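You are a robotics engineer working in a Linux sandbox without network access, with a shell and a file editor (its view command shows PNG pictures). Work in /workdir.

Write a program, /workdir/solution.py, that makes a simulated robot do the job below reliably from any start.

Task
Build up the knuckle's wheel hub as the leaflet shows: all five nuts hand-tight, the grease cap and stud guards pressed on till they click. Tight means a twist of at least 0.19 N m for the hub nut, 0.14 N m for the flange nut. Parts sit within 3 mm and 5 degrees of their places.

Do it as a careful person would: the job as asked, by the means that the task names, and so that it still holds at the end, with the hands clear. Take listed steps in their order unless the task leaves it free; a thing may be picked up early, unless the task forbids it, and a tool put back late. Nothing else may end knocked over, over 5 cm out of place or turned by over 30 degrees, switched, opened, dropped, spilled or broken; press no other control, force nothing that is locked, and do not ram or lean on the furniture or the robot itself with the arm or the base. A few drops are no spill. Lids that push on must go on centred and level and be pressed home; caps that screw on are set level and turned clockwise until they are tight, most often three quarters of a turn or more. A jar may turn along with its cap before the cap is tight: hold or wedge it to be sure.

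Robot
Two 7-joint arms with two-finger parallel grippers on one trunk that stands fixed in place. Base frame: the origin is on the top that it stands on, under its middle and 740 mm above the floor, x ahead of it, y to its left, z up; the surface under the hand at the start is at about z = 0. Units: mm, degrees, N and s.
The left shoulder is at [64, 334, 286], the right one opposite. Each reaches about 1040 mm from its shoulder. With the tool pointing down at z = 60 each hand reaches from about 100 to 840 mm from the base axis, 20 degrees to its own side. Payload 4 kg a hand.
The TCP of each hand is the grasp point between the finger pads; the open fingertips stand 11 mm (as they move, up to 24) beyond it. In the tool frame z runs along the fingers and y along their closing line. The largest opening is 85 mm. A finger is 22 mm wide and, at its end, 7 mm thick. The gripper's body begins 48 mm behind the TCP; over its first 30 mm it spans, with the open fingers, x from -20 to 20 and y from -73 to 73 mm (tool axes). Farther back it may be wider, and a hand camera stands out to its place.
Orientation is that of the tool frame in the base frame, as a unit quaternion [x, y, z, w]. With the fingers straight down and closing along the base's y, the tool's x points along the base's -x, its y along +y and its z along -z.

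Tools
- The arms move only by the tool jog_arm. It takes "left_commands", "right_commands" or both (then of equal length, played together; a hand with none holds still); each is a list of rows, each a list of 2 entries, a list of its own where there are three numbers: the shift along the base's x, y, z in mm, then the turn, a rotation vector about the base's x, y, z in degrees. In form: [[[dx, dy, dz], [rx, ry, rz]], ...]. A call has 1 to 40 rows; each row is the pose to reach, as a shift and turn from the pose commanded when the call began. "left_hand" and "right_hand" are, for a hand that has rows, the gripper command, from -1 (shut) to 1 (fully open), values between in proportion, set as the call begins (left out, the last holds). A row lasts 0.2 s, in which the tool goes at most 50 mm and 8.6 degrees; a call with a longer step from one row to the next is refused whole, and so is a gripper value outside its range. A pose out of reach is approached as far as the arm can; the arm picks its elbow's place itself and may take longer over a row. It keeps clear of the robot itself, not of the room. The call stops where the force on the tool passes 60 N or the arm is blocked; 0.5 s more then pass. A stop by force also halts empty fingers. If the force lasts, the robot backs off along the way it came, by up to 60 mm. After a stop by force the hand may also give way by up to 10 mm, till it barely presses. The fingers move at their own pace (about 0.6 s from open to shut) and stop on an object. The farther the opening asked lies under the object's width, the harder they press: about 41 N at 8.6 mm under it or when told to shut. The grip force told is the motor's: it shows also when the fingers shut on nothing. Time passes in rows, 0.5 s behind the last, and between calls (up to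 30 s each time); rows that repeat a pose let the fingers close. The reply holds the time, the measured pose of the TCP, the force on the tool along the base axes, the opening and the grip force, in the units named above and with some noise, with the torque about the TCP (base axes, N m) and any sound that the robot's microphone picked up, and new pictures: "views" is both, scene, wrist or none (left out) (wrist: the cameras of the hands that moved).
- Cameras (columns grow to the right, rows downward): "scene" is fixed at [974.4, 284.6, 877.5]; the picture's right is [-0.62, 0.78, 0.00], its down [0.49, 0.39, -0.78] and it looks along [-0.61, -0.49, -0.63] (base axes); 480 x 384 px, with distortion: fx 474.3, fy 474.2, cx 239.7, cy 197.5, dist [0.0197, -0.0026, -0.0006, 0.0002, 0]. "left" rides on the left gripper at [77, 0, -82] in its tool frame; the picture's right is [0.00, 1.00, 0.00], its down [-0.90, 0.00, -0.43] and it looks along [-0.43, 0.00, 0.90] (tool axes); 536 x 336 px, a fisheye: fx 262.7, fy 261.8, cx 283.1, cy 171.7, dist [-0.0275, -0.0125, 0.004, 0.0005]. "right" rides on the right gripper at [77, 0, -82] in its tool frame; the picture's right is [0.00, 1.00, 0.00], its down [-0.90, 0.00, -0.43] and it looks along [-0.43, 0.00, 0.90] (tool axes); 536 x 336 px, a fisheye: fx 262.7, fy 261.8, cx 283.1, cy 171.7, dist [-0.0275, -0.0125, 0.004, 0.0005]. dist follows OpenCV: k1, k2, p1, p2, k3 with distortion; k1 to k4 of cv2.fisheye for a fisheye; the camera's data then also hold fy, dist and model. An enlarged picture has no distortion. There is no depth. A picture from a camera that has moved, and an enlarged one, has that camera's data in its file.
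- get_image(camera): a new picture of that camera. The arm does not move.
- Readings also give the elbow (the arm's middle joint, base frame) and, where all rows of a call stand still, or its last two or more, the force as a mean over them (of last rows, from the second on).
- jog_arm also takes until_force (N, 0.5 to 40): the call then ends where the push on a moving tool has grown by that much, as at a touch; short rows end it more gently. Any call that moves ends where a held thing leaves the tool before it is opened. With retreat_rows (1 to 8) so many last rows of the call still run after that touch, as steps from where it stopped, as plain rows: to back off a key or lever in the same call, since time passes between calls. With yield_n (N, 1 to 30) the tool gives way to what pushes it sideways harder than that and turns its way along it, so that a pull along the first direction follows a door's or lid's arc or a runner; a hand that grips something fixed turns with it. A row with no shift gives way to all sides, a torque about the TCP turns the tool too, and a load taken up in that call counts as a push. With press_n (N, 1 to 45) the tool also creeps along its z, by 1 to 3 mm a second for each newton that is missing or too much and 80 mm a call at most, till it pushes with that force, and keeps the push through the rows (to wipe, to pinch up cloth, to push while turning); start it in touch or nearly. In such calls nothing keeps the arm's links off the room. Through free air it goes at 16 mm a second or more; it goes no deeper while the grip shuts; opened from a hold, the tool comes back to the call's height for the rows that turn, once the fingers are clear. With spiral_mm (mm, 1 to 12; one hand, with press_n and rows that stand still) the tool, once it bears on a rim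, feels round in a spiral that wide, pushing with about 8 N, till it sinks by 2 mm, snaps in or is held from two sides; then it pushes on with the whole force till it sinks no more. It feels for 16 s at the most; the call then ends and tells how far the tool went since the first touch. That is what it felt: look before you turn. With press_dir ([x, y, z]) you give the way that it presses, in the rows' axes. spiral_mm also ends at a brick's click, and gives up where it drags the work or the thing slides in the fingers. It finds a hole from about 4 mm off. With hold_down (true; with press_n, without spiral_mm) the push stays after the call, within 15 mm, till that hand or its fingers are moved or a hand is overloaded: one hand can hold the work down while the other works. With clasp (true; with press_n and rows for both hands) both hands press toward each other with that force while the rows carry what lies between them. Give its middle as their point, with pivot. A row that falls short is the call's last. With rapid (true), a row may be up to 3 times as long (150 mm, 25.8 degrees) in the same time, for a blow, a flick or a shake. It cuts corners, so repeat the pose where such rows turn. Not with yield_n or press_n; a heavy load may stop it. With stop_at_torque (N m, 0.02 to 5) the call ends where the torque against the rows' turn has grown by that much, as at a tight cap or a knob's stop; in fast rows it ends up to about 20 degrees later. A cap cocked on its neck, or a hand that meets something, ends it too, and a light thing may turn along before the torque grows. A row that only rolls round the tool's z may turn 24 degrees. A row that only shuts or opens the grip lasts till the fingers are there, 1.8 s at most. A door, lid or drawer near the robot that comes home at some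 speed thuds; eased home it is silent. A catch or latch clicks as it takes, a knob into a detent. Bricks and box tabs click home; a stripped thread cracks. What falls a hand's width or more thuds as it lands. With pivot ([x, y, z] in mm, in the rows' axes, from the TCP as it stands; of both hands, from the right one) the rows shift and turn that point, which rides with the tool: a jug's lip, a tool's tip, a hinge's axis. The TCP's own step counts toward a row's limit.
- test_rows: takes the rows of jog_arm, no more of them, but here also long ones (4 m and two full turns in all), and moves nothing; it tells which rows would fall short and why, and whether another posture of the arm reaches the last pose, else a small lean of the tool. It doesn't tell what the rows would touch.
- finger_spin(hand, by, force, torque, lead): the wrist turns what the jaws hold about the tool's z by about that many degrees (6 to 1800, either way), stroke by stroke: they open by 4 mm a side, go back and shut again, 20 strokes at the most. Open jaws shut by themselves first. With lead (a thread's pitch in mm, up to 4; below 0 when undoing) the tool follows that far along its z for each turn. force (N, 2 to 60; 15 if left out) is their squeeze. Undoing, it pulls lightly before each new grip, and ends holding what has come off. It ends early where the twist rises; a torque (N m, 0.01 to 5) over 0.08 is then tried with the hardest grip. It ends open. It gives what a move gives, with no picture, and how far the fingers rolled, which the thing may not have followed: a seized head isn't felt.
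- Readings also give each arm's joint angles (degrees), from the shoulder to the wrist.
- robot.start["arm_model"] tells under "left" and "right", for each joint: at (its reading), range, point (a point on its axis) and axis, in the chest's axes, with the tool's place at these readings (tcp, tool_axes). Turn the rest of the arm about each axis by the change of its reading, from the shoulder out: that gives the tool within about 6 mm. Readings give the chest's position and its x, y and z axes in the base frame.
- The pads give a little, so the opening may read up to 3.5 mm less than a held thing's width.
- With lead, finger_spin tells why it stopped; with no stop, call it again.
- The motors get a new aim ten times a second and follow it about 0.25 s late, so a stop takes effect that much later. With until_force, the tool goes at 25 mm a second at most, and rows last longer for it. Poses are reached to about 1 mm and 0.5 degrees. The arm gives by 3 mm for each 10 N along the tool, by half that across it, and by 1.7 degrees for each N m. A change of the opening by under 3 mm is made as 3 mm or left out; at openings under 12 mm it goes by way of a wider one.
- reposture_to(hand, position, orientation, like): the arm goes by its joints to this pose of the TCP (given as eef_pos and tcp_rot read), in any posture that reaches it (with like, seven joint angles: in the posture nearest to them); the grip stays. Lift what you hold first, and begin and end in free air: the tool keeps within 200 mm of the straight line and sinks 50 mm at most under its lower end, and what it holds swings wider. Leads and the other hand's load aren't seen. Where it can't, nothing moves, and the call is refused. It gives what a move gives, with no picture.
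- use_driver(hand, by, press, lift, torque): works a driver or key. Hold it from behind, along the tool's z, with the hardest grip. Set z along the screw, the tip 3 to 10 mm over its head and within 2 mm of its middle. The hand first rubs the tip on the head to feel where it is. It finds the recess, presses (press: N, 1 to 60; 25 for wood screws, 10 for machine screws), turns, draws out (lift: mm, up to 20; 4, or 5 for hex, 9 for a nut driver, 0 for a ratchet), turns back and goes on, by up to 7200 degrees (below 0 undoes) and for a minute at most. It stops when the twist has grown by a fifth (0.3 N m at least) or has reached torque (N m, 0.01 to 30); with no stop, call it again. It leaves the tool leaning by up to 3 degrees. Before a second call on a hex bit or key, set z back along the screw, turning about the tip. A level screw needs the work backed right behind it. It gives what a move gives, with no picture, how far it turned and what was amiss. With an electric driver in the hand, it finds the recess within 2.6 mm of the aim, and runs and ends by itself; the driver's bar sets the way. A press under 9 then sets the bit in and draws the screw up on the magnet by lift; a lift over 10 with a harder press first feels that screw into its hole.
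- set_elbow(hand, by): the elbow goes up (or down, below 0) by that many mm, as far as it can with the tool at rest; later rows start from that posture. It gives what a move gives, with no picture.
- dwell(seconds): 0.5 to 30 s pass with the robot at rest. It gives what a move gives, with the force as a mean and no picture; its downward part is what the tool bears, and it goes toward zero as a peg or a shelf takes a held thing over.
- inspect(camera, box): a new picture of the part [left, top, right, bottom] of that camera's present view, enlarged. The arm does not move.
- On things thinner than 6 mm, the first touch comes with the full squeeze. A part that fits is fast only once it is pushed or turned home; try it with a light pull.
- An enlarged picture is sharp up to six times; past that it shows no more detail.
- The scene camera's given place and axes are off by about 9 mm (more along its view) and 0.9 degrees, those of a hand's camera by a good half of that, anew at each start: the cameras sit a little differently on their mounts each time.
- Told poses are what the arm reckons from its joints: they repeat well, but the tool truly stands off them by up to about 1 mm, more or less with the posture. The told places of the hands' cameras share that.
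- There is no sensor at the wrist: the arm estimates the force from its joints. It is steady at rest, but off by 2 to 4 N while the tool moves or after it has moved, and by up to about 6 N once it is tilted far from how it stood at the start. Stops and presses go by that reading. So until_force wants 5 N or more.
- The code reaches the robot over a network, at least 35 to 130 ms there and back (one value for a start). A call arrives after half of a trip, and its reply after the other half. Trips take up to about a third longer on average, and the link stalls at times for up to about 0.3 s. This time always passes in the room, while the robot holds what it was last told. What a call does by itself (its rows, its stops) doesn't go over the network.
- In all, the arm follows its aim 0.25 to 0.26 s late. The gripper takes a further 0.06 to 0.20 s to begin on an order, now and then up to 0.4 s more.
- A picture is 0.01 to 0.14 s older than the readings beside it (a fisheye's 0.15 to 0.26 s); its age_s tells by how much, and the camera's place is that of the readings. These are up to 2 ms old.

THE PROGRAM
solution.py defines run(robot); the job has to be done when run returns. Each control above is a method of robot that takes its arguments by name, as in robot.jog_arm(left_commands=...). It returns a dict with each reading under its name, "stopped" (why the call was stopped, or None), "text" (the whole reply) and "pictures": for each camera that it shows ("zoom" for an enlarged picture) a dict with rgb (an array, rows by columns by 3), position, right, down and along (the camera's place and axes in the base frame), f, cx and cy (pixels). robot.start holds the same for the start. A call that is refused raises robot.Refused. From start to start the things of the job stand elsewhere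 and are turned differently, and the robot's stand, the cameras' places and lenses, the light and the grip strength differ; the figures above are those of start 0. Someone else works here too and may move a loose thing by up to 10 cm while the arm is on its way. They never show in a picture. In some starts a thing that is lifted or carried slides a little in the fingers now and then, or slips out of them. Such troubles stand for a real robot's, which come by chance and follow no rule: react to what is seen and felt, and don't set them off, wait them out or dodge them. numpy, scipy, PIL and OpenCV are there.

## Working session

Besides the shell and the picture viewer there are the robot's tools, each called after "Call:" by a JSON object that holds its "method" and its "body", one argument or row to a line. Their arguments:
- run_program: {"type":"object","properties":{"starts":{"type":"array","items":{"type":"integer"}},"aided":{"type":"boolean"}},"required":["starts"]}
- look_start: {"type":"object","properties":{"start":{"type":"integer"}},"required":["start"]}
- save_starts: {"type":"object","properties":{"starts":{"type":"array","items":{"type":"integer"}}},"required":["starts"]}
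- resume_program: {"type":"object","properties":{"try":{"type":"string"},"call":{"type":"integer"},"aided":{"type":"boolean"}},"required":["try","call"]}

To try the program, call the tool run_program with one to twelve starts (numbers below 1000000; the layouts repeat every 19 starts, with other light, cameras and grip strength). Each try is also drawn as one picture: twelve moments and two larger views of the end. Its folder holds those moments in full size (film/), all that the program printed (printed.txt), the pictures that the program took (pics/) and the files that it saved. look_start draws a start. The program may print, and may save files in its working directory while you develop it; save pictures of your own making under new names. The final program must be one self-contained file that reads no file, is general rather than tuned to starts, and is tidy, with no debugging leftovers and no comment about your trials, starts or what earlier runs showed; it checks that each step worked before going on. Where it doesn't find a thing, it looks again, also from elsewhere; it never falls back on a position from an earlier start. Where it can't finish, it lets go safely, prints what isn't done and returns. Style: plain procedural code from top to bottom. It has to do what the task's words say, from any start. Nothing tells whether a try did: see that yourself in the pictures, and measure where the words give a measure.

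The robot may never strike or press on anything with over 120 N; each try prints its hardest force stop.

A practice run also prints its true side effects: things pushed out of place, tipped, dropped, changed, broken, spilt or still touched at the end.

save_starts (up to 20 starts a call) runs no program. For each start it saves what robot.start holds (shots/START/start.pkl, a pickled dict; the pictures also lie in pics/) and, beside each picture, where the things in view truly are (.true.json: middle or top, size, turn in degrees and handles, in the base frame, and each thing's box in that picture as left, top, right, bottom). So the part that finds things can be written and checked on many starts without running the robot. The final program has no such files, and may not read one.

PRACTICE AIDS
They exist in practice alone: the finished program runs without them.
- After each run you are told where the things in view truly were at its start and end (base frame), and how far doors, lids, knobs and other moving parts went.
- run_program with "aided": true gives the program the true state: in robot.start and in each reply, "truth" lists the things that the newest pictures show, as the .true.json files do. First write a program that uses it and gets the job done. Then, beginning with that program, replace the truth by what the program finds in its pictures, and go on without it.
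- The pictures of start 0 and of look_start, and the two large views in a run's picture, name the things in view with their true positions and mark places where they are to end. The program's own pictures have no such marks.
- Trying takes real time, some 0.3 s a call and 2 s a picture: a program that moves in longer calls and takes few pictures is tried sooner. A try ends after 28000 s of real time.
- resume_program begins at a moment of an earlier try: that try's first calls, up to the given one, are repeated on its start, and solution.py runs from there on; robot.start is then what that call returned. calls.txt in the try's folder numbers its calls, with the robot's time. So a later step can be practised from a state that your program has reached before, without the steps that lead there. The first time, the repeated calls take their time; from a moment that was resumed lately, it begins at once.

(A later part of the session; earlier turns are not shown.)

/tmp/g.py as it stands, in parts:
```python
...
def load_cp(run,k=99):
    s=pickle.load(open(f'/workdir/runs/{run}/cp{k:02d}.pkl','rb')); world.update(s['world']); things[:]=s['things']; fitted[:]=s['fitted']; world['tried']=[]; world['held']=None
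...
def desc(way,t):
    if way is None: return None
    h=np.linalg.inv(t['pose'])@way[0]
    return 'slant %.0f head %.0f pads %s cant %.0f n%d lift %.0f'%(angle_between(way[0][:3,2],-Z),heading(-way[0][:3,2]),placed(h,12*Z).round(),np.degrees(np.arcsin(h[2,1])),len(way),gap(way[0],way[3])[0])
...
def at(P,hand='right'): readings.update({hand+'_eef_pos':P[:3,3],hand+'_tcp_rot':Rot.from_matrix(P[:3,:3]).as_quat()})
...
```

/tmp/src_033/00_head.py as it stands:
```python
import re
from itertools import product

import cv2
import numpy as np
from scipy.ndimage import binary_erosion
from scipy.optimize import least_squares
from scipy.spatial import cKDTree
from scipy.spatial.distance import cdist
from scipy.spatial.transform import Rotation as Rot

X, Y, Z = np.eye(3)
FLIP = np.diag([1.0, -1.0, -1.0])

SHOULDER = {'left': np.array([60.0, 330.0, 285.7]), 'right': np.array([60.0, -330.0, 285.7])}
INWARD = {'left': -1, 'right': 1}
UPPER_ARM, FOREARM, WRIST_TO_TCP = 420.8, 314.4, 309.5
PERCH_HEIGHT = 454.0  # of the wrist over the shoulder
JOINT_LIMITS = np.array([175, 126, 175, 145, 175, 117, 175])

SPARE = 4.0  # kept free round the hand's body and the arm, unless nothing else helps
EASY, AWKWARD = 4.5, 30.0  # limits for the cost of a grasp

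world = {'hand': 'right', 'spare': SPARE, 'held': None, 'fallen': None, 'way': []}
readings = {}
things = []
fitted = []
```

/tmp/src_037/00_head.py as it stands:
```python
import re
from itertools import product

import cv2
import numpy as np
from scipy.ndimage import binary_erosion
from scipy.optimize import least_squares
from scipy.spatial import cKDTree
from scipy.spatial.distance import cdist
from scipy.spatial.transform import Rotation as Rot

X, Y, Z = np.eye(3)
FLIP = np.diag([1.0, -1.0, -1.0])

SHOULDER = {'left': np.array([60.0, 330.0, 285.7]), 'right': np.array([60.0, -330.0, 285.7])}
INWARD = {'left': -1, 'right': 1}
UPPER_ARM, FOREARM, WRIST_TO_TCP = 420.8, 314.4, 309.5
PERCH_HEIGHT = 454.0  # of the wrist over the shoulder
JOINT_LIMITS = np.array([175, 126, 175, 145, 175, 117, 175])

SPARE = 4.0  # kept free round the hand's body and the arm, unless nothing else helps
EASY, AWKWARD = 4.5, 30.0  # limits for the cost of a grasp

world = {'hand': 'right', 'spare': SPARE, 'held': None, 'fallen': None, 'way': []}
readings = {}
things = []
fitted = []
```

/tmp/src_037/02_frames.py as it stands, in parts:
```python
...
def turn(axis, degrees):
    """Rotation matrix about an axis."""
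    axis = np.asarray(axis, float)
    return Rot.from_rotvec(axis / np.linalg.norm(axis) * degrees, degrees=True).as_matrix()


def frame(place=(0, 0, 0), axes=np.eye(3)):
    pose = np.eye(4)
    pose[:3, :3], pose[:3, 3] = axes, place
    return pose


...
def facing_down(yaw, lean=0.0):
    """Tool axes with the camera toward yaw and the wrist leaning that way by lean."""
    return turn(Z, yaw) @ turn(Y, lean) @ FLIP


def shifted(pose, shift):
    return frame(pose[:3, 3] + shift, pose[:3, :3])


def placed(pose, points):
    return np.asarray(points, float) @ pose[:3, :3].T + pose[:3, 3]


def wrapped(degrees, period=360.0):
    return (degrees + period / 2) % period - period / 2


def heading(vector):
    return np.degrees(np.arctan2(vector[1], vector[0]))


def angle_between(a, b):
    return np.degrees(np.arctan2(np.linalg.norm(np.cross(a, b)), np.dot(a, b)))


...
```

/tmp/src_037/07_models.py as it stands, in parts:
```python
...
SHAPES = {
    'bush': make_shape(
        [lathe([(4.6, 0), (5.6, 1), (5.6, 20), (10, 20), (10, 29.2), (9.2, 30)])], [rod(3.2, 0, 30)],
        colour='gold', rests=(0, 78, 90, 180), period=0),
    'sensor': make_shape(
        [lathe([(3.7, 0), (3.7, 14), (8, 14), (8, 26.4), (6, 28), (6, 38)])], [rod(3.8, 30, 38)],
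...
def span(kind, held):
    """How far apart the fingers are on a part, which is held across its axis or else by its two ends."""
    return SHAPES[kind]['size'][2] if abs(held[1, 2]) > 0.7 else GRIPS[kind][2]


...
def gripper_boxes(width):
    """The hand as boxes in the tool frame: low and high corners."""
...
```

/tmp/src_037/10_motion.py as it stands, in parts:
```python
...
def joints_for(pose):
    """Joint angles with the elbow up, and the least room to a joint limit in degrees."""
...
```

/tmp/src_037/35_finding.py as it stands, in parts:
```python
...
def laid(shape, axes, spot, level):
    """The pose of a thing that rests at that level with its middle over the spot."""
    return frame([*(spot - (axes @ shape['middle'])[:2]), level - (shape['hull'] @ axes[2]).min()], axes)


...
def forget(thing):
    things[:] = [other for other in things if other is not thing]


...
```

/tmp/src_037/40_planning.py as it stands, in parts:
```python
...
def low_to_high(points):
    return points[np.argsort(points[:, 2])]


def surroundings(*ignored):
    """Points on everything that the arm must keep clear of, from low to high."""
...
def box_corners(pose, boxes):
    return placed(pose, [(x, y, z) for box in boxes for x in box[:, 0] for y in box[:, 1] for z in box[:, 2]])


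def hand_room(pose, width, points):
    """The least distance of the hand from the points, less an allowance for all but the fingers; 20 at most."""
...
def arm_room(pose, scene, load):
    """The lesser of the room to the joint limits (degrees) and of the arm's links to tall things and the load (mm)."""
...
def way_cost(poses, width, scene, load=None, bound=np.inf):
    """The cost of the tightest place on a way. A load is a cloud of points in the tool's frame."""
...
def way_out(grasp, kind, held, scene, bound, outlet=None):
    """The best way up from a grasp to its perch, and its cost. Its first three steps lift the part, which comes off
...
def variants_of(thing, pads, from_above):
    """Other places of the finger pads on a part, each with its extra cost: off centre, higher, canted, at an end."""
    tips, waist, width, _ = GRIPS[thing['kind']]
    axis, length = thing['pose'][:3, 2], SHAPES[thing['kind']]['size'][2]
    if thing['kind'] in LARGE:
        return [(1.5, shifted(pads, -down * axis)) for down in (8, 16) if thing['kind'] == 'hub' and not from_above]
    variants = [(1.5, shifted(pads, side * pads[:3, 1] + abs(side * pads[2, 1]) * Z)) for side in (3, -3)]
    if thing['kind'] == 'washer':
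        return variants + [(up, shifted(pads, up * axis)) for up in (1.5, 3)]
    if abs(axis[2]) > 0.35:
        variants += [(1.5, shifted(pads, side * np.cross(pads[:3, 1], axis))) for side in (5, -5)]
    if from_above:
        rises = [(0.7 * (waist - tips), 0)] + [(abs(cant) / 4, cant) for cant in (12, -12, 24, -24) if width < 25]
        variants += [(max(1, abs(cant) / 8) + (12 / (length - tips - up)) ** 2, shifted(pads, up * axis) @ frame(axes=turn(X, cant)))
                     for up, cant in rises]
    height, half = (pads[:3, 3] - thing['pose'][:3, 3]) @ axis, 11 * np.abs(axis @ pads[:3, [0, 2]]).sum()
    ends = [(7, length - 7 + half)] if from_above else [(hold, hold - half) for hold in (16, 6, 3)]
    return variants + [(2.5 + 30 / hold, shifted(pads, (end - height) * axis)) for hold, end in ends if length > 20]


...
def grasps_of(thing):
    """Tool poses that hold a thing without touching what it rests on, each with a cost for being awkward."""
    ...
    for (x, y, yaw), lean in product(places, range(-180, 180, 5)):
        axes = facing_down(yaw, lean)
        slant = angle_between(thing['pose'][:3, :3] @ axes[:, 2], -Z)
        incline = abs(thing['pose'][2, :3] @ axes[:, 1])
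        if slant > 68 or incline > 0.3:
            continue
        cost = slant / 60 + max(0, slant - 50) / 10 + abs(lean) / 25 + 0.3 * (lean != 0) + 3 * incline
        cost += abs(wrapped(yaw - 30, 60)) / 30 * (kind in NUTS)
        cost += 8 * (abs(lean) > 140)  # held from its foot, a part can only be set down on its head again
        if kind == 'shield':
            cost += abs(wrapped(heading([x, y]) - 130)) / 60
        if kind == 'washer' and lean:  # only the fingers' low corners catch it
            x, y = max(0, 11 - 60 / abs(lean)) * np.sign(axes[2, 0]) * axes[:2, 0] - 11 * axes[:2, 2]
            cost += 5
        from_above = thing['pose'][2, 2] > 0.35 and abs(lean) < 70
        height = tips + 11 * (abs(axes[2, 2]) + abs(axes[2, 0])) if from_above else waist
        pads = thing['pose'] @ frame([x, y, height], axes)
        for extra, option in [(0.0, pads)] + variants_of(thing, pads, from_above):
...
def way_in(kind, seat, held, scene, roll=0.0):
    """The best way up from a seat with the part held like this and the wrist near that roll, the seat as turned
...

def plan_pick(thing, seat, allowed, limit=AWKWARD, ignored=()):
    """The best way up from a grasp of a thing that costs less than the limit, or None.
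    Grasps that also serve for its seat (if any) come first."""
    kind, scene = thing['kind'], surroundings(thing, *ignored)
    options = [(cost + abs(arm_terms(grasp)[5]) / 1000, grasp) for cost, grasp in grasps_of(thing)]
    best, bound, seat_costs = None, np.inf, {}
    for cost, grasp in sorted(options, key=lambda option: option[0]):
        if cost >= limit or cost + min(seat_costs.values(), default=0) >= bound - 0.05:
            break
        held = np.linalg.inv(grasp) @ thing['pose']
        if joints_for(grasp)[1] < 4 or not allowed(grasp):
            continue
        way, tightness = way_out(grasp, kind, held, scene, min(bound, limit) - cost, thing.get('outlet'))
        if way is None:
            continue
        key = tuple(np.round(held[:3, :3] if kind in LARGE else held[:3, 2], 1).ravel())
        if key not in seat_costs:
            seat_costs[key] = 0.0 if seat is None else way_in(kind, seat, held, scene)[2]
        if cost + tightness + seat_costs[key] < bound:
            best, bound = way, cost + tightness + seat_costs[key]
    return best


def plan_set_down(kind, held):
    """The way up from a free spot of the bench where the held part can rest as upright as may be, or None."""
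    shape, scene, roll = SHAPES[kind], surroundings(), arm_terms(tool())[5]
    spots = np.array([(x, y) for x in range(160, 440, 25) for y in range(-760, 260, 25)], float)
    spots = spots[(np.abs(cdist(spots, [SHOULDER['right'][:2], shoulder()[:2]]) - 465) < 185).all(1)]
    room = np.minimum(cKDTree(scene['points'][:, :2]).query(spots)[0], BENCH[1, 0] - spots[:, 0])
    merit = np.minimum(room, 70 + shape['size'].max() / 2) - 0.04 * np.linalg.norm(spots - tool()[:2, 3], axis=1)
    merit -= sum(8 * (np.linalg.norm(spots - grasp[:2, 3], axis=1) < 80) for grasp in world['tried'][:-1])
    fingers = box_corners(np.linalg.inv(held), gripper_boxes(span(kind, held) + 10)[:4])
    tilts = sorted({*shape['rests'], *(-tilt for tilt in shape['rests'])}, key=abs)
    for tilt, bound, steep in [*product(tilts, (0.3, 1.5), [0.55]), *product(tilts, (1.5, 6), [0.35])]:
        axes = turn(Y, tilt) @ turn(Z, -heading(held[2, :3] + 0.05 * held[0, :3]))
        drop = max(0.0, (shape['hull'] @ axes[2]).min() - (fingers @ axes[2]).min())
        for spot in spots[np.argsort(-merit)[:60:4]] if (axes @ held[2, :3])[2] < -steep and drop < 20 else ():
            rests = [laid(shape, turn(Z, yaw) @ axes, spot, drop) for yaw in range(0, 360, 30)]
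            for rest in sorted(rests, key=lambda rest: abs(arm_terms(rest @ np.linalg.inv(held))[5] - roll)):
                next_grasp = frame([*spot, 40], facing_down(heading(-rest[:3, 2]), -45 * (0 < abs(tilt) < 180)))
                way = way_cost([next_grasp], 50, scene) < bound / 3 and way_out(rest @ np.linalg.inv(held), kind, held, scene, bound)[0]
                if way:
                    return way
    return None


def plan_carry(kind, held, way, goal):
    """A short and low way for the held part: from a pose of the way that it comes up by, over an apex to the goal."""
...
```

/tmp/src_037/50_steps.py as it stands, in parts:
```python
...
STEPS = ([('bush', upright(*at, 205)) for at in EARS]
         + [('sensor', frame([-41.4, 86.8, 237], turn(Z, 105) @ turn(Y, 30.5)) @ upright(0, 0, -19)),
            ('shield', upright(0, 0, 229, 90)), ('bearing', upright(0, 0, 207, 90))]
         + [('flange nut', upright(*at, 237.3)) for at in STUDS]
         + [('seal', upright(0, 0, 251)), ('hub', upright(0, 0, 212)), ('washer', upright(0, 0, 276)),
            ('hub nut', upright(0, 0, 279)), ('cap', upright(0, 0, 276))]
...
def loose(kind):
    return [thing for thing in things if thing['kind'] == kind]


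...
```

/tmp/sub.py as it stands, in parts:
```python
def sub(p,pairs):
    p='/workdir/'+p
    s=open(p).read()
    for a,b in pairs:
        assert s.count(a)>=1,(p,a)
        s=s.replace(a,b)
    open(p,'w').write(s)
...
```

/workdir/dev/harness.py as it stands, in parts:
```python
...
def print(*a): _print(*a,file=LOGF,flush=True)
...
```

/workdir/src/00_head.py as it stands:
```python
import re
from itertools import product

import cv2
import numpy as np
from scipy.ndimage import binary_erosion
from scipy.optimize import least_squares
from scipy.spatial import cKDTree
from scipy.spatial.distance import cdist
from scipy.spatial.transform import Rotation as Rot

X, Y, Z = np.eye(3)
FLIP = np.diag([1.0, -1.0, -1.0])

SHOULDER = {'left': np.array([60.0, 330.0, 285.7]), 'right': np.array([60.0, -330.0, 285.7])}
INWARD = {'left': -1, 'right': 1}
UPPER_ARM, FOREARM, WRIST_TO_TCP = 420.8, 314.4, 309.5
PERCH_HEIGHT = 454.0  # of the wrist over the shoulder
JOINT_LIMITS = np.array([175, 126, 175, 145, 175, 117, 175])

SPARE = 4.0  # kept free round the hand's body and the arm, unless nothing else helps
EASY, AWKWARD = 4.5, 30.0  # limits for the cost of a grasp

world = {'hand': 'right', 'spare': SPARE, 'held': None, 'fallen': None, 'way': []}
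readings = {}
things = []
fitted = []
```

```bash
cd /workdir; export OMP_NUM_THREADS=1 OPENBLAS_NUM_THREADS=1; cat > /tmp/e1.py <<'E'
exec(open('/tmp/sub.py').read())
sub('src/40_planning.py',[
("        cost += 8 * (abs(lean) > 140)  # held from its foot, a part can only be set down on its head again\n",
 "        cost += 8 * (abs(lean) > 140)  # held from its foot, a part is hard to turn over\n"),
("def plan_pick(thing, seat, allowed, limit=AWKWARD, ignored=()):",
'''def lowered(kind, held, tilt, steep):
    """The held part's axes for laying it down at a tilt, and how far it has to drop;
    or None where the hand would be less steep than that, or in the bench."""
    boxes, shape = gripper_boxes(span(kind, held) + 10), SHAPES[kind]
    axes = turn(Y, tilt) @ turn(Z, -heading(held[2, :3] + 0.05 * held[0, :3]))
    fingers, body = ((box_corners(np.linalg.inv(held), part) @ axes[2]).min() for part in (boxes[:4], boxes[4:]))
    drop = max(0.0, (shape['hull'] @ axes[2]).min() - fingers)
    return (axes, drop) if (axes @ held[2, :3])[2] < -steep and drop < 20 and body > fingers else None


def plan_pick(thing, seat, allowed, limit=AWKWARD, ignored=()):'''),
])
E
cat > /tmp/t2.py <<'E'
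exec(open('/tmp/g.py').read())
import time
load_cp('037_start1018',99); world['spare']=4.0; world['hand']='right'
t=loose('hub')[0]
sc=surroundings(t)
def lowered(kind, held, tilt, steep):
    boxes, shape = gripper_boxes(span(kind, held) + 10), SHAPES[kind]
    axes = turn(Y, tilt) @ turn(Z, -heading(held[2, :3] + 0.05 * held[0, :3]))
    fingers, body = ((box_corners(np.linalg.inv(held), part) @ axes[2]).min() for part in (boxes[:4], boxes[4:]))
    low=(shape['hull'] @ axes[2]).min()
    return round((axes @ held[2, :3])[2],2), round(fingers-low), round(body-low)
seen=set()
for c,g in grasps_of(t):
    held=np.linalg.inv(g)@t['pose']
    a=round(angle_between(held[:3,2],-Z)); cam=g[2,0]>0; pz=round(placed(np.linalg.inv(held),[0,0,8])[2])
    if a>135 or (a,cam,pz) in seen: continue
    seen.add((a,cam,pz))
    print(a,'camtop' if cam else 'camunder',pz,'room %.0f'%hand_room(g,72,sc['points']),'own %.1f'%hand_room(g,72,low_to_high(placed(t['pose'],SHAPES['hub']['skin']))),[lowered('hub',held,tl,0) for tl in (57,-57)])
E
python3 /tmp/t2.py
```

```text
135 camunder 31 room 20 own 7.4 [(np.float64(-0.21), 19, -4), (np.float64(0.98), -8, -169)]
135 camunder 23 room 20 own 13.7 [(np.float64(-0.21), 15, -9), (np.float64(0.98), -12, -173)]
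135 camunder 15 room 20 own 18.0 [(np.float64(-0.21), 10, -13), (np.float64(0.98), -16, -178)]
130 camunder 30 room 20 own 7.3 [(np.float64(-0.29), 18, 5), (np.float64(0.99), -7, -164)]
130 camunder 22 room 20 own 13.6 [(np.float64(-0.29), 14, 0), (np.float64(0.99), -12, -169)]
130 camunder 14 room 20 own 18.0 [(np.float64(-0.29), 10, -4), (np.float64(0.99), -16, -173)]
125 camunder 30 room 13 own 7.3 [(np.float64(-0.37), 18, 14), (np.float64(1.0), -7, -159)]
125 camunder 22 room 20 own 13.6 [(np.float64(-0.37), 14, 9), (np.float64(1.0), -11, -163)]
125 camunder 14 room 20 own 18.0 [(np.float64(-0.37), 9, 5), (np.float64(1.0), -15, -167)]
120 camunder 30 room 2 own 1.8 [(np.float64(-0.45), 18, 23), (np.float64(1.0), -7, -154)]
120 camunder 22 room 10 own 9.8 [(np.float64(-0.45), 14, 19), (np.float64(1.0), -11, -158)]
120 camunder 14 room 18 own 17.8 [(np.float64(-0.45), 9, 14), (np.float64(1.0), -16, -163)]
115 camunder 30 room -9 own -9.3 [(np.float64(-0.53), 18, 32), (np.float64(0.99), -7, -150)]
115 camunder 22 room -1 own -1.3 [(np.float64(-0.53), 13, 28), (np.float64(0.99), -12, -154)]
115 camunder 14 room 7 own 6.7 [(np.float64(-0.53), 9, 24), (np.float64(0.99), -16, -159)]
115 camtop 30 room 20 own 7.5 [(np.float64(-0.53), 18, -6), (np.float64(0.99), -7, -165)]
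115 camtop 22 room 20 own 13.9 [(np.float64(-0.53), 13, -10), (np.float64(0.99), -12, -170)]
115 camtop 14 room 20 own 18.1 [(np.float64(-0.53), 9, -15), (np.float64(0.99), -16, -174)]
120 camtop 30 room 20 own 7.4 [(np.float64(-0.45), 18, -17), (np.float64(1.0), -7, -160)]
120 camtop 22 room 20 own 13.7 [(np.float64(-0.45), 14, -21), (np.float64(1.0), -11, -164)]
120 camtop 14 room 20 own 18.0 [(np.float64(-0.45), 9, -26), (np.float64(1.0), -16, -169)]
125 camtop 30 room 20 own 7.3 [(np.float64(-0.37), 18, -28), (np.float64(1.0), -7, -155)]
125 camtop 22 room 20 own 13.6 [(np.float64(-0.37), 14, -32), (np.float64(1.0), -11, -159)]
125 camtop 14 room 20 own 18.0 [(np.float64(-0.37), 9, -37), (np.float64(1.0), -15, -163)]
130 camtop 30 room 20 own 7.3 [(np.float64(-0.29), 18, -38), (np.float64(0.99), -7, -151)]
130 camtop 22 room 20 own 13.6 [(np.float64(-0.29), 14, -43), (np.float64(0.99), -12, -155)]
130 camtop 14 room 20 own 18.0 [(np.float64(-0.29), 10, -47), (np.float64(0.99), -16, -159)]
135 camtop 31 room 20 own 7.4 [(np.float64(-0.21), 19, -48), (np.float64(0.98), -8, -146)]
135 camtop 23 room 20 own 13.7 [(np.float64(-0.21), 15, -53), (np.float64(0.98), -12, -150)]
135 camtop 15 room 20 own 18.0 [(np.float64(-0.21), 10, -57), (np.float64(0.98), -16, -154)]
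```

```bash
cd /workdir; export OMP_NUM_THREADS=1 OPENBLAS_NUM_THREADS=1; cat > /tmp/e1.py <<'E'
exec(open('/tmp/sub.py').read())
sub('src/40_planning.py',[
("        cost += 8 * (abs(lean) > 140)  # held from its foot, a part can only be set down on its head again\n",""),
("return [(1.5, shifted(pads, -down * axis)) for down","return [(down / 5, shifted(pads, -down * axis)) for down"),
("def plan_pick(thing, seat, allowed, limit=AWKWARD, ignored=()):",
'''def rests_for(kind, held, steep):
    """The tilts, from upright on, at which the held part can be laid down with the hand that steep and off the bench.
    Each comes with the part's axes and how far it has to drop."""
    shape, boxes = SHAPES[kind], gripper_boxes(span(kind, held) + 10)
    fingers, body = (box_corners(np.linalg.inv(held), part) for part in (boxes[:4], boxes[4:]))
    for tilt in sorted({*shape['rests'], *(-tilt for tilt in shape['rests'])}, key=abs):
        axes = turn(Y, tilt) @ turn(Z, -heading(held[2, :3] + 0.05 * held[0, :3]))
        low = (shape['hull'] @ axes[2]).min()
        drop = max(0.0, low - (fingers @ axes[2]).min())
        if (axes @ held[2, :3])[2] < -steep and drop < 20 and (body @ axes[2]).min() > low - drop + world['spare']:
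            yield abs(tilt), axes, drop


def plan_pick(thing, seat, allowed, limit=AWKWARD, ignored=()):'''),
("""            continue
        way, tightness = way_out(grasp, kind, held, scene, min(bound, limit) - cost, thing.get('outlet'))
""","""            continue
        if held[2, 2] > 0 and all(tilt == 180 for tilt, _, _ in rests_for(kind, held, FLATTEST)):
            cost += 8  # held like this, the part could only be set down on its head
        way, tightness = way_out(grasp, kind, held, scene, min(bound, limit) - cost, thing.get('outlet'))
"""),
("""    fingers = box_corners(np.linalg.inv(held), gripper_boxes(span(kind, held) + 10)[:4])
    tilts = sorted({*shape['rests'], *(-tilt for tilt in shape['rests'])}, key=abs)
    for tilt, bound, steep in [*product(tilts, (0.3, 1.5), [0.55]), *product(tilts, (1.5, 6), [0.35])]:
        axes = turn(Y, tilt) @ turn(Z, -heading(held[2, :3] + 0.05 * held[0, :3]))
        drop = max(0.0, (shape['hull'] @ axes[2]).min() - (fingers @ axes[2]).min())
        for spot in spots[np.argsort(-merit)[:60:4]] if (axes @ held[2, :3])[2] < -steep and drop < 20 else ():
""","""    options = [*product(rests_for(kind, held, 0.55), (0.3, 1.5)), *product(rests_for(kind, held, FLATTEST), (1.5, 6))]
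    for (tilt, axes, drop), bound in sorted(options, key=lambda option: option[0][0] == 180):
        for spot in spots[np.argsort(-merit)[:60:4]]:
"""),
("(0 < abs(tilt) < 180)","(0 < tilt < 180)"),
])
sub('src/00_head.py',[("EASY, AWKWARD = 4.5, 30.0  # limits for the cost of a grasp\n","EASY, AWKWARD = 4.5, 30.0  # limits for the cost of a grasp\nFLATTEST = 0.35  # the least downward share of the fingers' direction when a part is set down\n")])
E
python3 /tmp/e1.py; cat dev/core.py | head -20; cat > /tmp/t3.py <<'E'
exec(open('/tmp/g.py').read())
import time
def chain(t,seat,n=4):
    for i in range(n):
        t0=time.time(); w=plan_pick(t,seat,untried,EASY) or plan_pick(t,seat,untried,AWKWARD)
        if w is None: print('  no grasp'); return
        held=np.linalg.inv(w[0])@t['pose']; world['tried'].append(w[0])
        print('  tilt %.0f at'%angle_between(t['pose'][:3,2],Z),t['pose'][:2,3].round(),desc(w,t),'askew %.0f'%angle_between(held[:3,2],-Z),'cam','top' if w[0][2,0]>0 else 'under','%.0fs'%(time.time()-t0))
        forget(t); at(w[3])
        if way_in(t['kind'],seat,held,surroundings())[0]: print('  placeable'); return
        t0=time.time(); d=plan_set_down(t['kind'],held)
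        if d is None: print('  no set down'); return
        r=plan_carry(t['kind'],held,w[3:],d[3])
        print('     down slant %.0f'%angle_between(d[0][:3,2],-Z),'carry',len(r),'maxz %.0f'%max(p[2,3] for p in r),'minjoint %.0f'%min(joints_for(p)[1] for p in r),'%.0fs'%(time.time()-t0))
        t=dict(kind=t['kind'],pose=d[0]@held,score=1.5,sharpness=1); things.append(t)
if __name__=='__main__':
  for run,k in (('037_start1018',99),('037_start1018',10),('037_start1016',10),('037_start1019',10)):
    load_cp(run,k); world['spare']=4.0; world['hand']='right'; print(run,k)
    chain(loose('hub')[0],world['knuckle']@STEPS[10][1])
E
python3 /tmp/t3.py
```

```text
import glob,sys,pickle,time,json
sys.path.insert(0,'/workdir/dev')
exec(''.join(open(f).read() for f in sorted(glob.glob('/workdir/src/*.py'))))
from sheet import sheet
np.set_printoptions(precision=2,suppress=True,linewidth=170)
NOM=frame([77,0,-82],Rot.from_matrix(np.array([[0,1,0],[-.9033,0,-.429],[-.429,0,.9033]]).T).as_matrix())
def mount_from(x): return NOM@frame(x[:3],Rot.from_rotvec(x[3:6],degrees=True).as_matrix())
def mount_to(M):
    D=np.linalg.inv(NOM)@M; return np.r_[D[:3,3],Rot.from_matrix(D[:3,:3]).as_rotvec(degrees=True)]
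world["mount"]=mount_from([0.87,5.43,-3.4,-0.53,0.72,-0.43])
def V(e):
    s=e['state'];h=e['hand']
    return make_view(e['pic'],frame(s[h+'_eef_pos'],Rot.from_quat(s[h+'_tcp_rot']).as_matrix()),s[h+'_opening'])
def L(run): return [e for e in pickle.load(open(glob.glob(f'/workdir/runs/{run}*/log.pkl')[0],'rb')) if e['box'] is not None]
def overlay(v,items,scale=1,mask=None,crop=None):
    im=cv2.resize((255*(v['rgb']/255.)**.8).astype(np.uint8),None,fx=scale,fy=scale,interpolation=cv2.INTER_CUBIC)
    if mask is not None:
        m=cv2.resize(mask.astype(np.uint8),None,fx=scale,fy=scale,interpolation=cv2.INTER_NEAREST)
        im[cv2.morphologyEx(m,cv2.MORPH_GRADIENT,np.ones((2,2)))>0]=(0,160,255)
    U=[]
037_start1018 99
  tilt 180 at [ 234. -760.] slant 55 head 0 pads [-2.  3. 33.] cant -0 n27 lift 30 askew 125 cam under 6s
     down slant 68 carry 24 maxz 82 minjoint 14 0s
  tilt 57 at [ 207. -776.] slant 48 head -150 pads [-2.  4. 31.] cant -0 n29 lift 12 askew 105 cam under 1s
     down slant 48 carry 7 maxz 65 minjoint 38 2s
  tilt 57 at [ 132. -776.] slant 48 head -150 pads [-2.  4. 31.] cant 0 n29 lift 12 askew 105 cam under 1s
     down slant 48 carry 6 maxz 65 minjoint 38 1s
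  tilt 57 at [ 132. -726.] slant 48 head -150 pads [-2.  4. 31.] cant -0 n29 lift 12 askew 105 cam under 1s
     down slant 48 carry 5 maxz 65 minjoint 44 1s
037_start1018 10
  tilt 54 at [ 299. -111.] slant 33 head 51 pads [ 5. -0. 14.] cant -0 n25 lift 30 askew 85 cam under 3s
     down slant 28 carry 29 maxz 79 minjoint 24 1s
  tilt 57 at [319. 218.] slant 47 head -60 pads [ 1.  0. 46.] cant 0 n30 lift 3 askew 10 cam top 1s
  placeable
037_start1016 10
  tilt 53 at [ 211. -113.] slant 33 head 99 pads [ 5.  0. 22.] cant -0 n27 lift 3 askew 85 cam under 2s
     down slant 28 carry 72 maxz 366 minjoint 18 8s
  tilt 57 at [ 307. -576.] slant 52 head 30 pads [ 0. -0. 45.] cant -0 n30 lift 3 askew 5 cam under 1s
  placeable
037_start1019 10
  tilt 59 at [229.   3.] slant 44 head -50 pads [ 4.  1. 31.] cant -0 n29 lift 3 askew 100 cam top 1s
     down slant 43 carry 22 maxz 69 minjoint 21 1s
  tilt 57 at [438. 199.] slant 43 head -30 pads [ 4.  1. 31.] cant -0 n30 lift 3 askew 100 cam under 2s
     down slant 43 carry 5 maxz 53 minjoint 31 1s
  tilt 57 at [413. 199.] slant 43 head -30 pads [ 4.  1. 31.] cant -0 n29 lift 3 askew 100 cam under 1s
     down slant 43 carry 5 maxz 53 minjoint 30 1s
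  tilt 57 at [438. 199.] slant 43 head -30 pads [ 4.  1. 31.] cant 0 n30 lift 3 askew 100 cam under 2s
     down slant 43 carry 57 maxz 373 minjoint 13 9s
```

```bash
cd /workdir; export OMP_NUM_THREADS=1 OPENBLAS_NUM_THREADS=1; python3 - <<'E'
s=open('/tmp/t3.py').read()
s=s.replace("t=dict(kind=t['kind'],pose=d[0]@held,score=1.5,sharpness=1); things.append(t)","""P=d[0]@held; sh=SHAPES[t['kind']]; tl=angle_between(P[:3,2],Z)
        if t['kind']=='hub' and 5<tl<175:
            ax=turn(Z,heading(P[:3,2]))@turn(Y,57); roll=wrapped(heading((ax.T@P[:3,:3])[:,0]),90); print('     roll',round(roll))
            P=laid(sh,turn(Z,-0.8*roll)@ax,placed(P,sh['middle'])[:2],0)
        t=dict(kind=t['kind'],pose=P,score=1.5,sharpness=1); things.append(t)""")
s+="""  for xy in ((322,214),(360,-585),(200,60)):
    load_cp('037_start1018',99); t=loose('hub')[0]; t['pose'][:2,3]=xy; print(xy); chain(t,world['knuckle']@STEPS[10][1])
"""
open('/tmp/t3.py','w').write(s)
E
python3 /tmp/t3.py
```

```text
037_start1018 99
  tilt 180 at [ 234. -760.] slant 55 head 0 pads [-2.  3. 33.] cant -0 n27 lift 30 askew 125 cam under 6s
     down slant 68 carry 24 maxz 82 minjoint 14 0s
     roll -30
  tilt 57 at [ 216. -786.] slant 47 head 54 pads [ 1. -0. 46.] cant -0 n30 lift 3 askew 10 cam under 1s
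  placeable
037_start1018 10
  tilt 54 at [ 299. -111.] slant 33 head 51 pads [ 5. -0. 14.] cant -0 n25 lift 30 askew 85 cam under 3s
     down slant 28 carry 29 maxz 79 minjoint 24 0s
     roll 0
  tilt 57 at [319. 218.] slant 47 head -60 pads [ 1. -0. 46.] cant 0 n30 lift 3 askew 10 cam top 1s
  placeable
037_start1016 10
  tilt 53 at [ 211. -113.] slant 33 head 99 pads [ 5.  0. 22.] cant -0 n27 lift 3 askew 85 cam under 1s
     down slant 28 carry 72 maxz 366 minjoint 18 7s
     roll 0
  tilt 57 at [ 307. -576.] slant 52 head 30 pads [ 0. -0. 45.] cant 0 n30 lift 3 askew 5 cam under 1s
  placeable
037_start1019 10
  tilt 59 at [229.   3.] slant 44 head -50 pads [ 4.  1. 31.] cant -0 n29 lift 3 askew 100 cam top 1s
     down slant 43 carry 22 maxz 69 minjoint 21 2s
     roll -15
  tilt 57 at [440. 205.] slant 45 head -39 pads [ 4. -1. 31.] cant 0 n30 lift 3 askew 100 cam under 2s
     down slant 43 carry 5 maxz 53 minjoint 35 1s
     roll 15
  tilt 57 at [409. 194.] slant 43 head -42 pads [ 5.  0. 31.] cant -0 n30 lift 3 askew 100 cam under 2s
     down slant 43 carry 5 maxz 50 minjoint 30 1s
     roll 0
  tilt 57 at [438. 199.] slant 43 head -30 pads [ 5. -0. 31.] cant 0 n30 lift 3 askew 100 cam under 2s
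     down slant 43 carry 59 maxz 335 minjoint 15 8s
     roll 0
(322, 214)
  tilt 180 at [322. 214.] slant 55 head -15 pads [-3.  3. 33.] cant -0 n28 lift 30 askew 125 cam under 3s
     down slant 68 carry 66 maxz 370 minjoint 11 6s
     roll -45
  tilt 57 at [ 348. -556.] slant 47 head -114 pads [ 1. -0. 46.] cant 0 n29 lift 3 askew 10 cam under 1s
  placeable
(360, -585)
  tilt 180 at [ 360. -585.] slant 55 head 0 pads [-2.  3. 33.] cant -0 n26 lift 30 askew 125 cam under 8s
     down slant 68 carry 24 maxz 82 minjoint 14 0s
     roll -30
  tilt 57 at [ 357. -617.] slant 48 head -96 pads [ 5. -0. 31.] cant -0 n29 lift 12 askew 105 cam under 2s
     down slant 48 carry 7 maxz 58 minjoint 34 2s
     roll 0
  tilt 57 at [ 319. -688.] slant 47 head 60 pads [ 1.  0. 46.] cant -0 n30 lift 3 askew 10 cam under 1s
  placeable
(200, 60)
  tilt 180 at [200.  60.] slant 55 head 30 pads [-0.  4. 33.] cant -0 n26 lift 30 askew 125 cam under 5s
     down slant 68 carry 59 maxz 344 minjoint 13 8s
     roll 0
  tilt 57 at [ 369. -588.] slant 48 head -120 pads [ 5. -0. 31.] cant 0 n30 lift 12 askew 105 cam under 3s
     down slant 48 carry 4 maxz 58 minjoint 46 2s
     roll 0
  tilt 57 at [ 369. -588.] slant 48 head -120 pads [ 5. -0. 31.] cant 0 n30 lift 12 askew 105 cam under 3s
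     down slant 48 carry 8 maxz 58 minjoint 37 3s
     roll 0
  tilt 57 at [ 369. -688.] slant 47 head 60 pads [ 1. -0. 46.] cant 0 n30 lift 3 askew 10 cam under 1s
  placeable
```

```bash
cd /workdir; export OMP_NUM_THREADS=1 OPENBLAS_NUM_THREADS=1; cat > /tmp/t4.py <<'E'
exec(open('/tmp/g.py').read())
for run,k,spot,hd in (('037_start1019',10,(410,215),150),('037_start1018',99,(385,-560),60)):
    load_cp(run,k); world['spare']=4.0; world['hand']='right'
    t=loose('hub')[0]; sh=SHAPES['hub']; t['pose']=laid(sh,turn(Z,hd)@turn(Y,57),np.array(spot,float),0); print(t['pose'][:3,3])
    sc=surroundings(t); seat=world['knuckle']@STEPS[10][1]
    ng=frame([*spot,40],facing_down(hd+180,-45)); print('next',way_cost([ng],50,sc),joints_for(ng), hand_room(ng,50,sc['points']),arm_room(ng,sc,None))
    for c,g in sorted(grasps_of(t),key=lambda o:o[0]):
        held=np.linalg.inv(g)@t['pose']; a=angle_between(held[:3,2],-Z)
        if a>50 or c>3.2: continue
        own=low_to_high(placed(t['pose'],sh['skin']))
        print('  c %.1f askew %.0f cam %d joint %.0f hand %.1f arm %.0f own %.1f'%(c,a,g[2,0]>0,joints_for(g)[1],hand_room(g,72,sc['points']),arm_room(g,sc,None),hand_room(g,72,own)),way_out(g,'hub',held,sc,30)[1] if joints_for(g)[1]>4 else None,way_in('hub',seat,held,sc)[2])
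E
python3 /tmp/t4.py | cut -c1-200 | head -90
```

```text
[437.67 199.02  15.1 ]
next 0.0 (array([  76.22,   72.18,    0.  ,   47.48,   43.63,   79.73, -122.01]), np.float64(37.27148697141034)) 20.0 30.69877453647375
  c 1.5 askew 10 cam 0 joint 34 hand 20.0 arm 9 own 3.7 30 0.17738455870800557
  c 1.5 askew 10 cam 1 joint 34 hand 20.0 arm 9 own 3.7 30 0.1696878736688075
  c 1.6 askew 5 cam 0 joint 30 hand 14.9 arm -6 own 3.9 30 0.14978040205424872
  c 1.6 askew 5 cam 1 joint 30 hand 20.0 arm -6 own 3.9 30 0.14604971797876032
  c 1.6 askew 15 cam 0 joint 37 hand 20.0 arm 27 own 2.8 30 0.2057375617238921
  c 1.6 askew 15 cam 1 joint 37 hand 20.0 arm 27 own 2.8 30 0.1935618948198559
  c 1.6 askew 0 cam 0 joint 27 hand 2.8 arm -20 own 2.8 30 0.12271526853997486
  c 1.7 askew 0 cam 1 joint 27 hand 20.0 arm -20 own 4.1 30 0.12271526853997687
  c 1.7 askew 20 cam 0 joint 40 hand 20.0 arm 37 own 0.3 30 0.23516826659835527
  c 1.7 askew 20 cam 1 joint 40 hand 20.0 arm 37 own 0.3 30 0.21762259826789998
  c 1.8 askew 25 cam 0 joint 43 hand 20.0 arm 40 own -2.3 30 0.2788868996935718
  c 1.8 askew 25 cam 1 joint 43 hand 20.0 arm 40 own -2.3 30 0.24183358337712588
  c 1.9 askew 30 cam 0 joint 46 hand 20.0 arm 43 own -4.0 30 0.5475491785625107
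  c 2.0 askew 30 cam 1 joint 46 hand 20.0 arm 43 own -4.0 30 0.3891830498334144
  c 2.1 askew 35 cam 0 joint 48 hand 20.0 arm 45 own -4.0 30 0.5826449512965477
  c 2.1 askew 35 cam 1 joint 48 hand 20.0 arm 45 own -4.0 30 0.4060861498985504
  c 2.1 askew 10 cam 0 joint 29 hand 20.0 arm 12 own -1.8 30 0.18109579523305708
  c 2.1 askew 10 cam 1 joint 29 hand 20.0 arm 12 own -1.8 30 0.17195866333228976
  c 2.1 askew 10 cam 0 joint 38 hand 20.0 arm 4 own -1.8 30 0.22466194350130575
  c 2.1 askew 10 cam 1 joint 35 hand 20.0 arm 4 own -1.8 30 0.20085099238388168
  c 2.2 askew 40 cam 0 joint 50 hand 20.0 arm 47 own -4.0 30 0.616429507128524
  c 2.2 askew 40 cam 1 joint 50 hand 20.0 arm 47 own -4.0 30 0.4241076992789091
  c 2.2 askew 5 cam 0 joint 28 hand 12.3 arm -4 own -0.1 30 0.15300736742947463
  c 2.2 askew 5 cam 1 joint 28 hand 20.0 arm -4 own -0.1 30 0.1485771430489866
  c 2.2 askew 5 cam 0 joint 32 hand 12.3 arm -8 own -0.2 30 0.19178002096130523
  c 2.2 askew 5 cam 1 joint 32 hand 20.0 arm -8 own -0.2 30 0.18016514863871594
  c 2.3 askew 15 cam 0 joint 30 hand 20.0 arm 27 own -2.9 30 0.21006593851112798
  c 2.3 askew 15 cam 1 joint 30 hand 20.0 arm 27 own -2.9 30 0.19562011987016786
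  c 2.3 askew 15 cam 0 joint 43 hand 20.0 arm 19 own -2.7 30 0.2594744341149027
  c 2.3 askew 15 cam 1 joint 36 hand 20.0 arm 19 own -2.7 30 0.22226149211182303
  c 2.3 askew 45 cam 0 joint 52 hand 20.0 arm 49 own -4.0 30 0.6489859576742583
  c 2.3 askew 45 cam 1 joint 52 hand 20.0 arm 49 own -4.0 30 0.4431386119145737
  c 2.3 askew 0 cam 0 joint 27 hand 0.5 arm -20 own 0.0 30 0.12701360195240902
  c 2.3 askew 0 cam 1 joint 27 hand 20.0 arm -20 own 0.0 30 0.12701360195241138
  c 2.3 askew 0 cam 0 joint 27 hand 0.5 arm -20 own 0.0 30 0.16039167553211334
  c 2.3 askew 0 cam 1 joint 27 hand 20.0 arm -20 own 0.0 30 0.1603916755321085
  c 2.4 askew 20 cam 0 joint 30 hand 20.0 arm 27 own -3.9 30 0.24029839049016202
  c 2.4 askew 20 cam 1 joint 30 hand 20.0 arm 27 own -3.9 30 0.21950329262516305
  c 2.4 askew 20 cam 0 joint 49 hand 20.0 arm 36 own -4.0 30 0.29677558336982635
  c 2.4 askew 20 cam 1 joint 37 hand 20.0 arm 34 own -4.0 30 0.24425454395388219
  c 2.5 askew 25 cam 0 joint 31 hand 20.0 arm 28 own -4.0 30 0.2830246698702229
  c 2.5 askew 25 cam 0 joint 51 hand 20.0 arm 48 own -4.0 30 0.3372258373757534
  c 2.5 askew 25 cam 1 joint 31 hand 20.0 arm 28 own -4.0 30 0.24356503547041272
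  c 2.5 askew 25 cam 1 joint 40 hand 20.0 arm 37 own -4.0 30 0.26672167977011596
  c 2.6 askew 30 cam 0 joint 30 hand 20.0 arm 27 own -4.0 30 0.5449824123062588
  c 2.6 askew 30 cam 1 joint 30 hand 20.0 arm 27 own -4.0 30 0.38678716978151373
  c 2.6 askew 30 cam 0 joint 46 hand 20.0 arm 43 own -4.0 30 0.5148338178802043
  c 2.6 askew 30 cam 1 joint 43 hand 20.0 arm 40 own -4.0 30 0.3634792159502231
  c 2.7 askew 5 cam 0 joint 23 hand -8.0 arm -32 own -8.0 30 0.1460497179787623
  c 2.7 askew 5 cam 1 joint 23 hand 20.0 arm -32 own 3.9 30 0.14978040205424695
  c 2.8 askew 35 cam 0 joint 30 hand 20.0 arm 27 own -4.0 30 0.580286869356986
  c 2.8 askew 35 cam 1 joint 30 hand 20.0 arm 27 own -4.0 30 0.4038615064556436
  c 2.8 askew 35 cam 0 joint 42 hand 20.0 arm 39 own -4.0 30 0.55567995167293
  c 2.8 askew 35 cam 1 joint 42 hand 20.0 arm 39 own -4.0 30 0.38222269570841727
  c 2.9 askew 40 cam 0 joint 29 hand 20.0 arm 26 own -4.0 30 0.6142632926766329
  c 2.9 askew 40 cam 1 joint 29 hand 20.0 arm 26 own -4.0 30 0.4220354265715218
  c 2.9 askew 40 cam 0 joint 37 hand 20.0 arm 34 own -4.0 30 0.5919957266585952
  c 2.9 askew 40 cam 1 joint 37 hand 20.0 arm 34 own -4.0 30 0.4018661566330133
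  c 3.0 askew 45 cam 0 joint 28 hand 20.0 arm 25 own -4.0 30 0.6469900723411668
  c 3.0 askew 45 cam 1 joint 28 hand 20.0 arm 25 own -4.0 30 0.4411990720437226
  c 3.0 askew 45 cam 0 joint 33 hand 20.0 arm 30 own -4.0 30 0.6268316145596458
  c 3.0 askew 45 cam 1 joint 33 hand 20.0 arm 30 own -4.0 30 0.43994824543801464
  c 3.2 askew 50 cam 0 joint 26 hand 20.0 arm 23 own -4.0 30 0.7254099571796214
  c 3.2 askew 50 cam 1 joint 26 hand 20.0 arm 23 own -4.0 30 0.5027711871431304
  c 3.2 askew 50 cam 0 joint 30 hand 20.0 arm 27 own -4.0 30 0.6966046025441126
[ 369.02 -587.67   15.1 ]
next 0.0 (array([  -5.32,   50.58,    0.  ,  108.7 ,   50.68,   56.16, -157.23]), np.float64(17.772813402121898)) 17.60378528664765 14.772813402121898
  c 1.5 askew 10 cam 0 joint 38 hand 18.4 arm 35 own 3.7 30 0.17705737671956956
  c 1.5 askew 10 cam 1 joint 18 hand 18.4 arm 15 own 3.7 30 0.16950668530626695
  c 1.6 askew 5 cam 0 joint 40 hand 14.9 arm 37 own 3.9 30 0.14950618684733524
  c 1.6 askew 5 cam 1 joint 15 hand 17.9 arm 12 own 3.9 30 0.1458450416264106
  c 1.6 askew 15 cam 0 joint 37 hand 17.7 arm 34 own 2.8 30 0.20533696042107066
  c 1.6 askew 15 cam 1 joint 21 hand 17.7 arm 18 own 2.8 30 0.1933993494093973
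  c 1.6 askew 0 cam 0 joint 43 hand 2.8 arm 40 own 2.8 30 0.12248048057072236
  c 1.7 askew 0 cam 1 joint 13 hand 20.0 arm 10 own 4.1 30 0.1224804805707224
  c 1.7 askew 20 cam 0 joint 35 hand 20.0 arm 32 own 0.3 30 0.23466190595540445
  c 1.7 askew 20 cam 1 joint 25 hand 20.0 arm 22 own 0.3 30 0.2174750627657787
  c 1.8 askew 25 cam 0 joint 33 hand 20.0 arm 30 own -2.3 30 0.2745197062117287
  c 1.8 askew 25 cam 1 joint 29 hand 20.0 arm 26 own -2.3 30 0.24169827291276708
  c 2.0 askew 30 cam 0 joint 31 hand 18.9 arm 28 own -4.0 30 0.5473717158531696
  c 2.0 askew 30 cam 1 joint 31 hand 20.0 arm 28 own -4.0 30 0.38963391718539975
  c 2.1 askew 35 cam 0 joint 27 hand 20.0 arm 24 own -4.0 30 0.5824305674490335
  c 2.1 askew 35 cam 1 joint 27 hand 20.0 arm 24 own -4.0 30 0.4065386847892627
  c 2.1 askew 10 cam 0 joint 41 hand 20.0 arm 38 own -1.8 30 0.18135836089791618
  c 2.1 askew 10 cam 1 joint 36 hand 20.0 arm 33 own -1.8 30 0.17216702802102918
  c 2.1 askew 10 cam 0 joint 36 hand 8.0 arm 26 own -1.8 30 0.2242840714901485
  c 2.1 askew 10 cam 1 joint -0 hand -3.2 arm -0 own -1.8 None 0.200695339208886
  c 2.2 askew 40 cam 0 joint 23 hand 20.0 arm 20 own -4.0 30 0.6161876196291755
```

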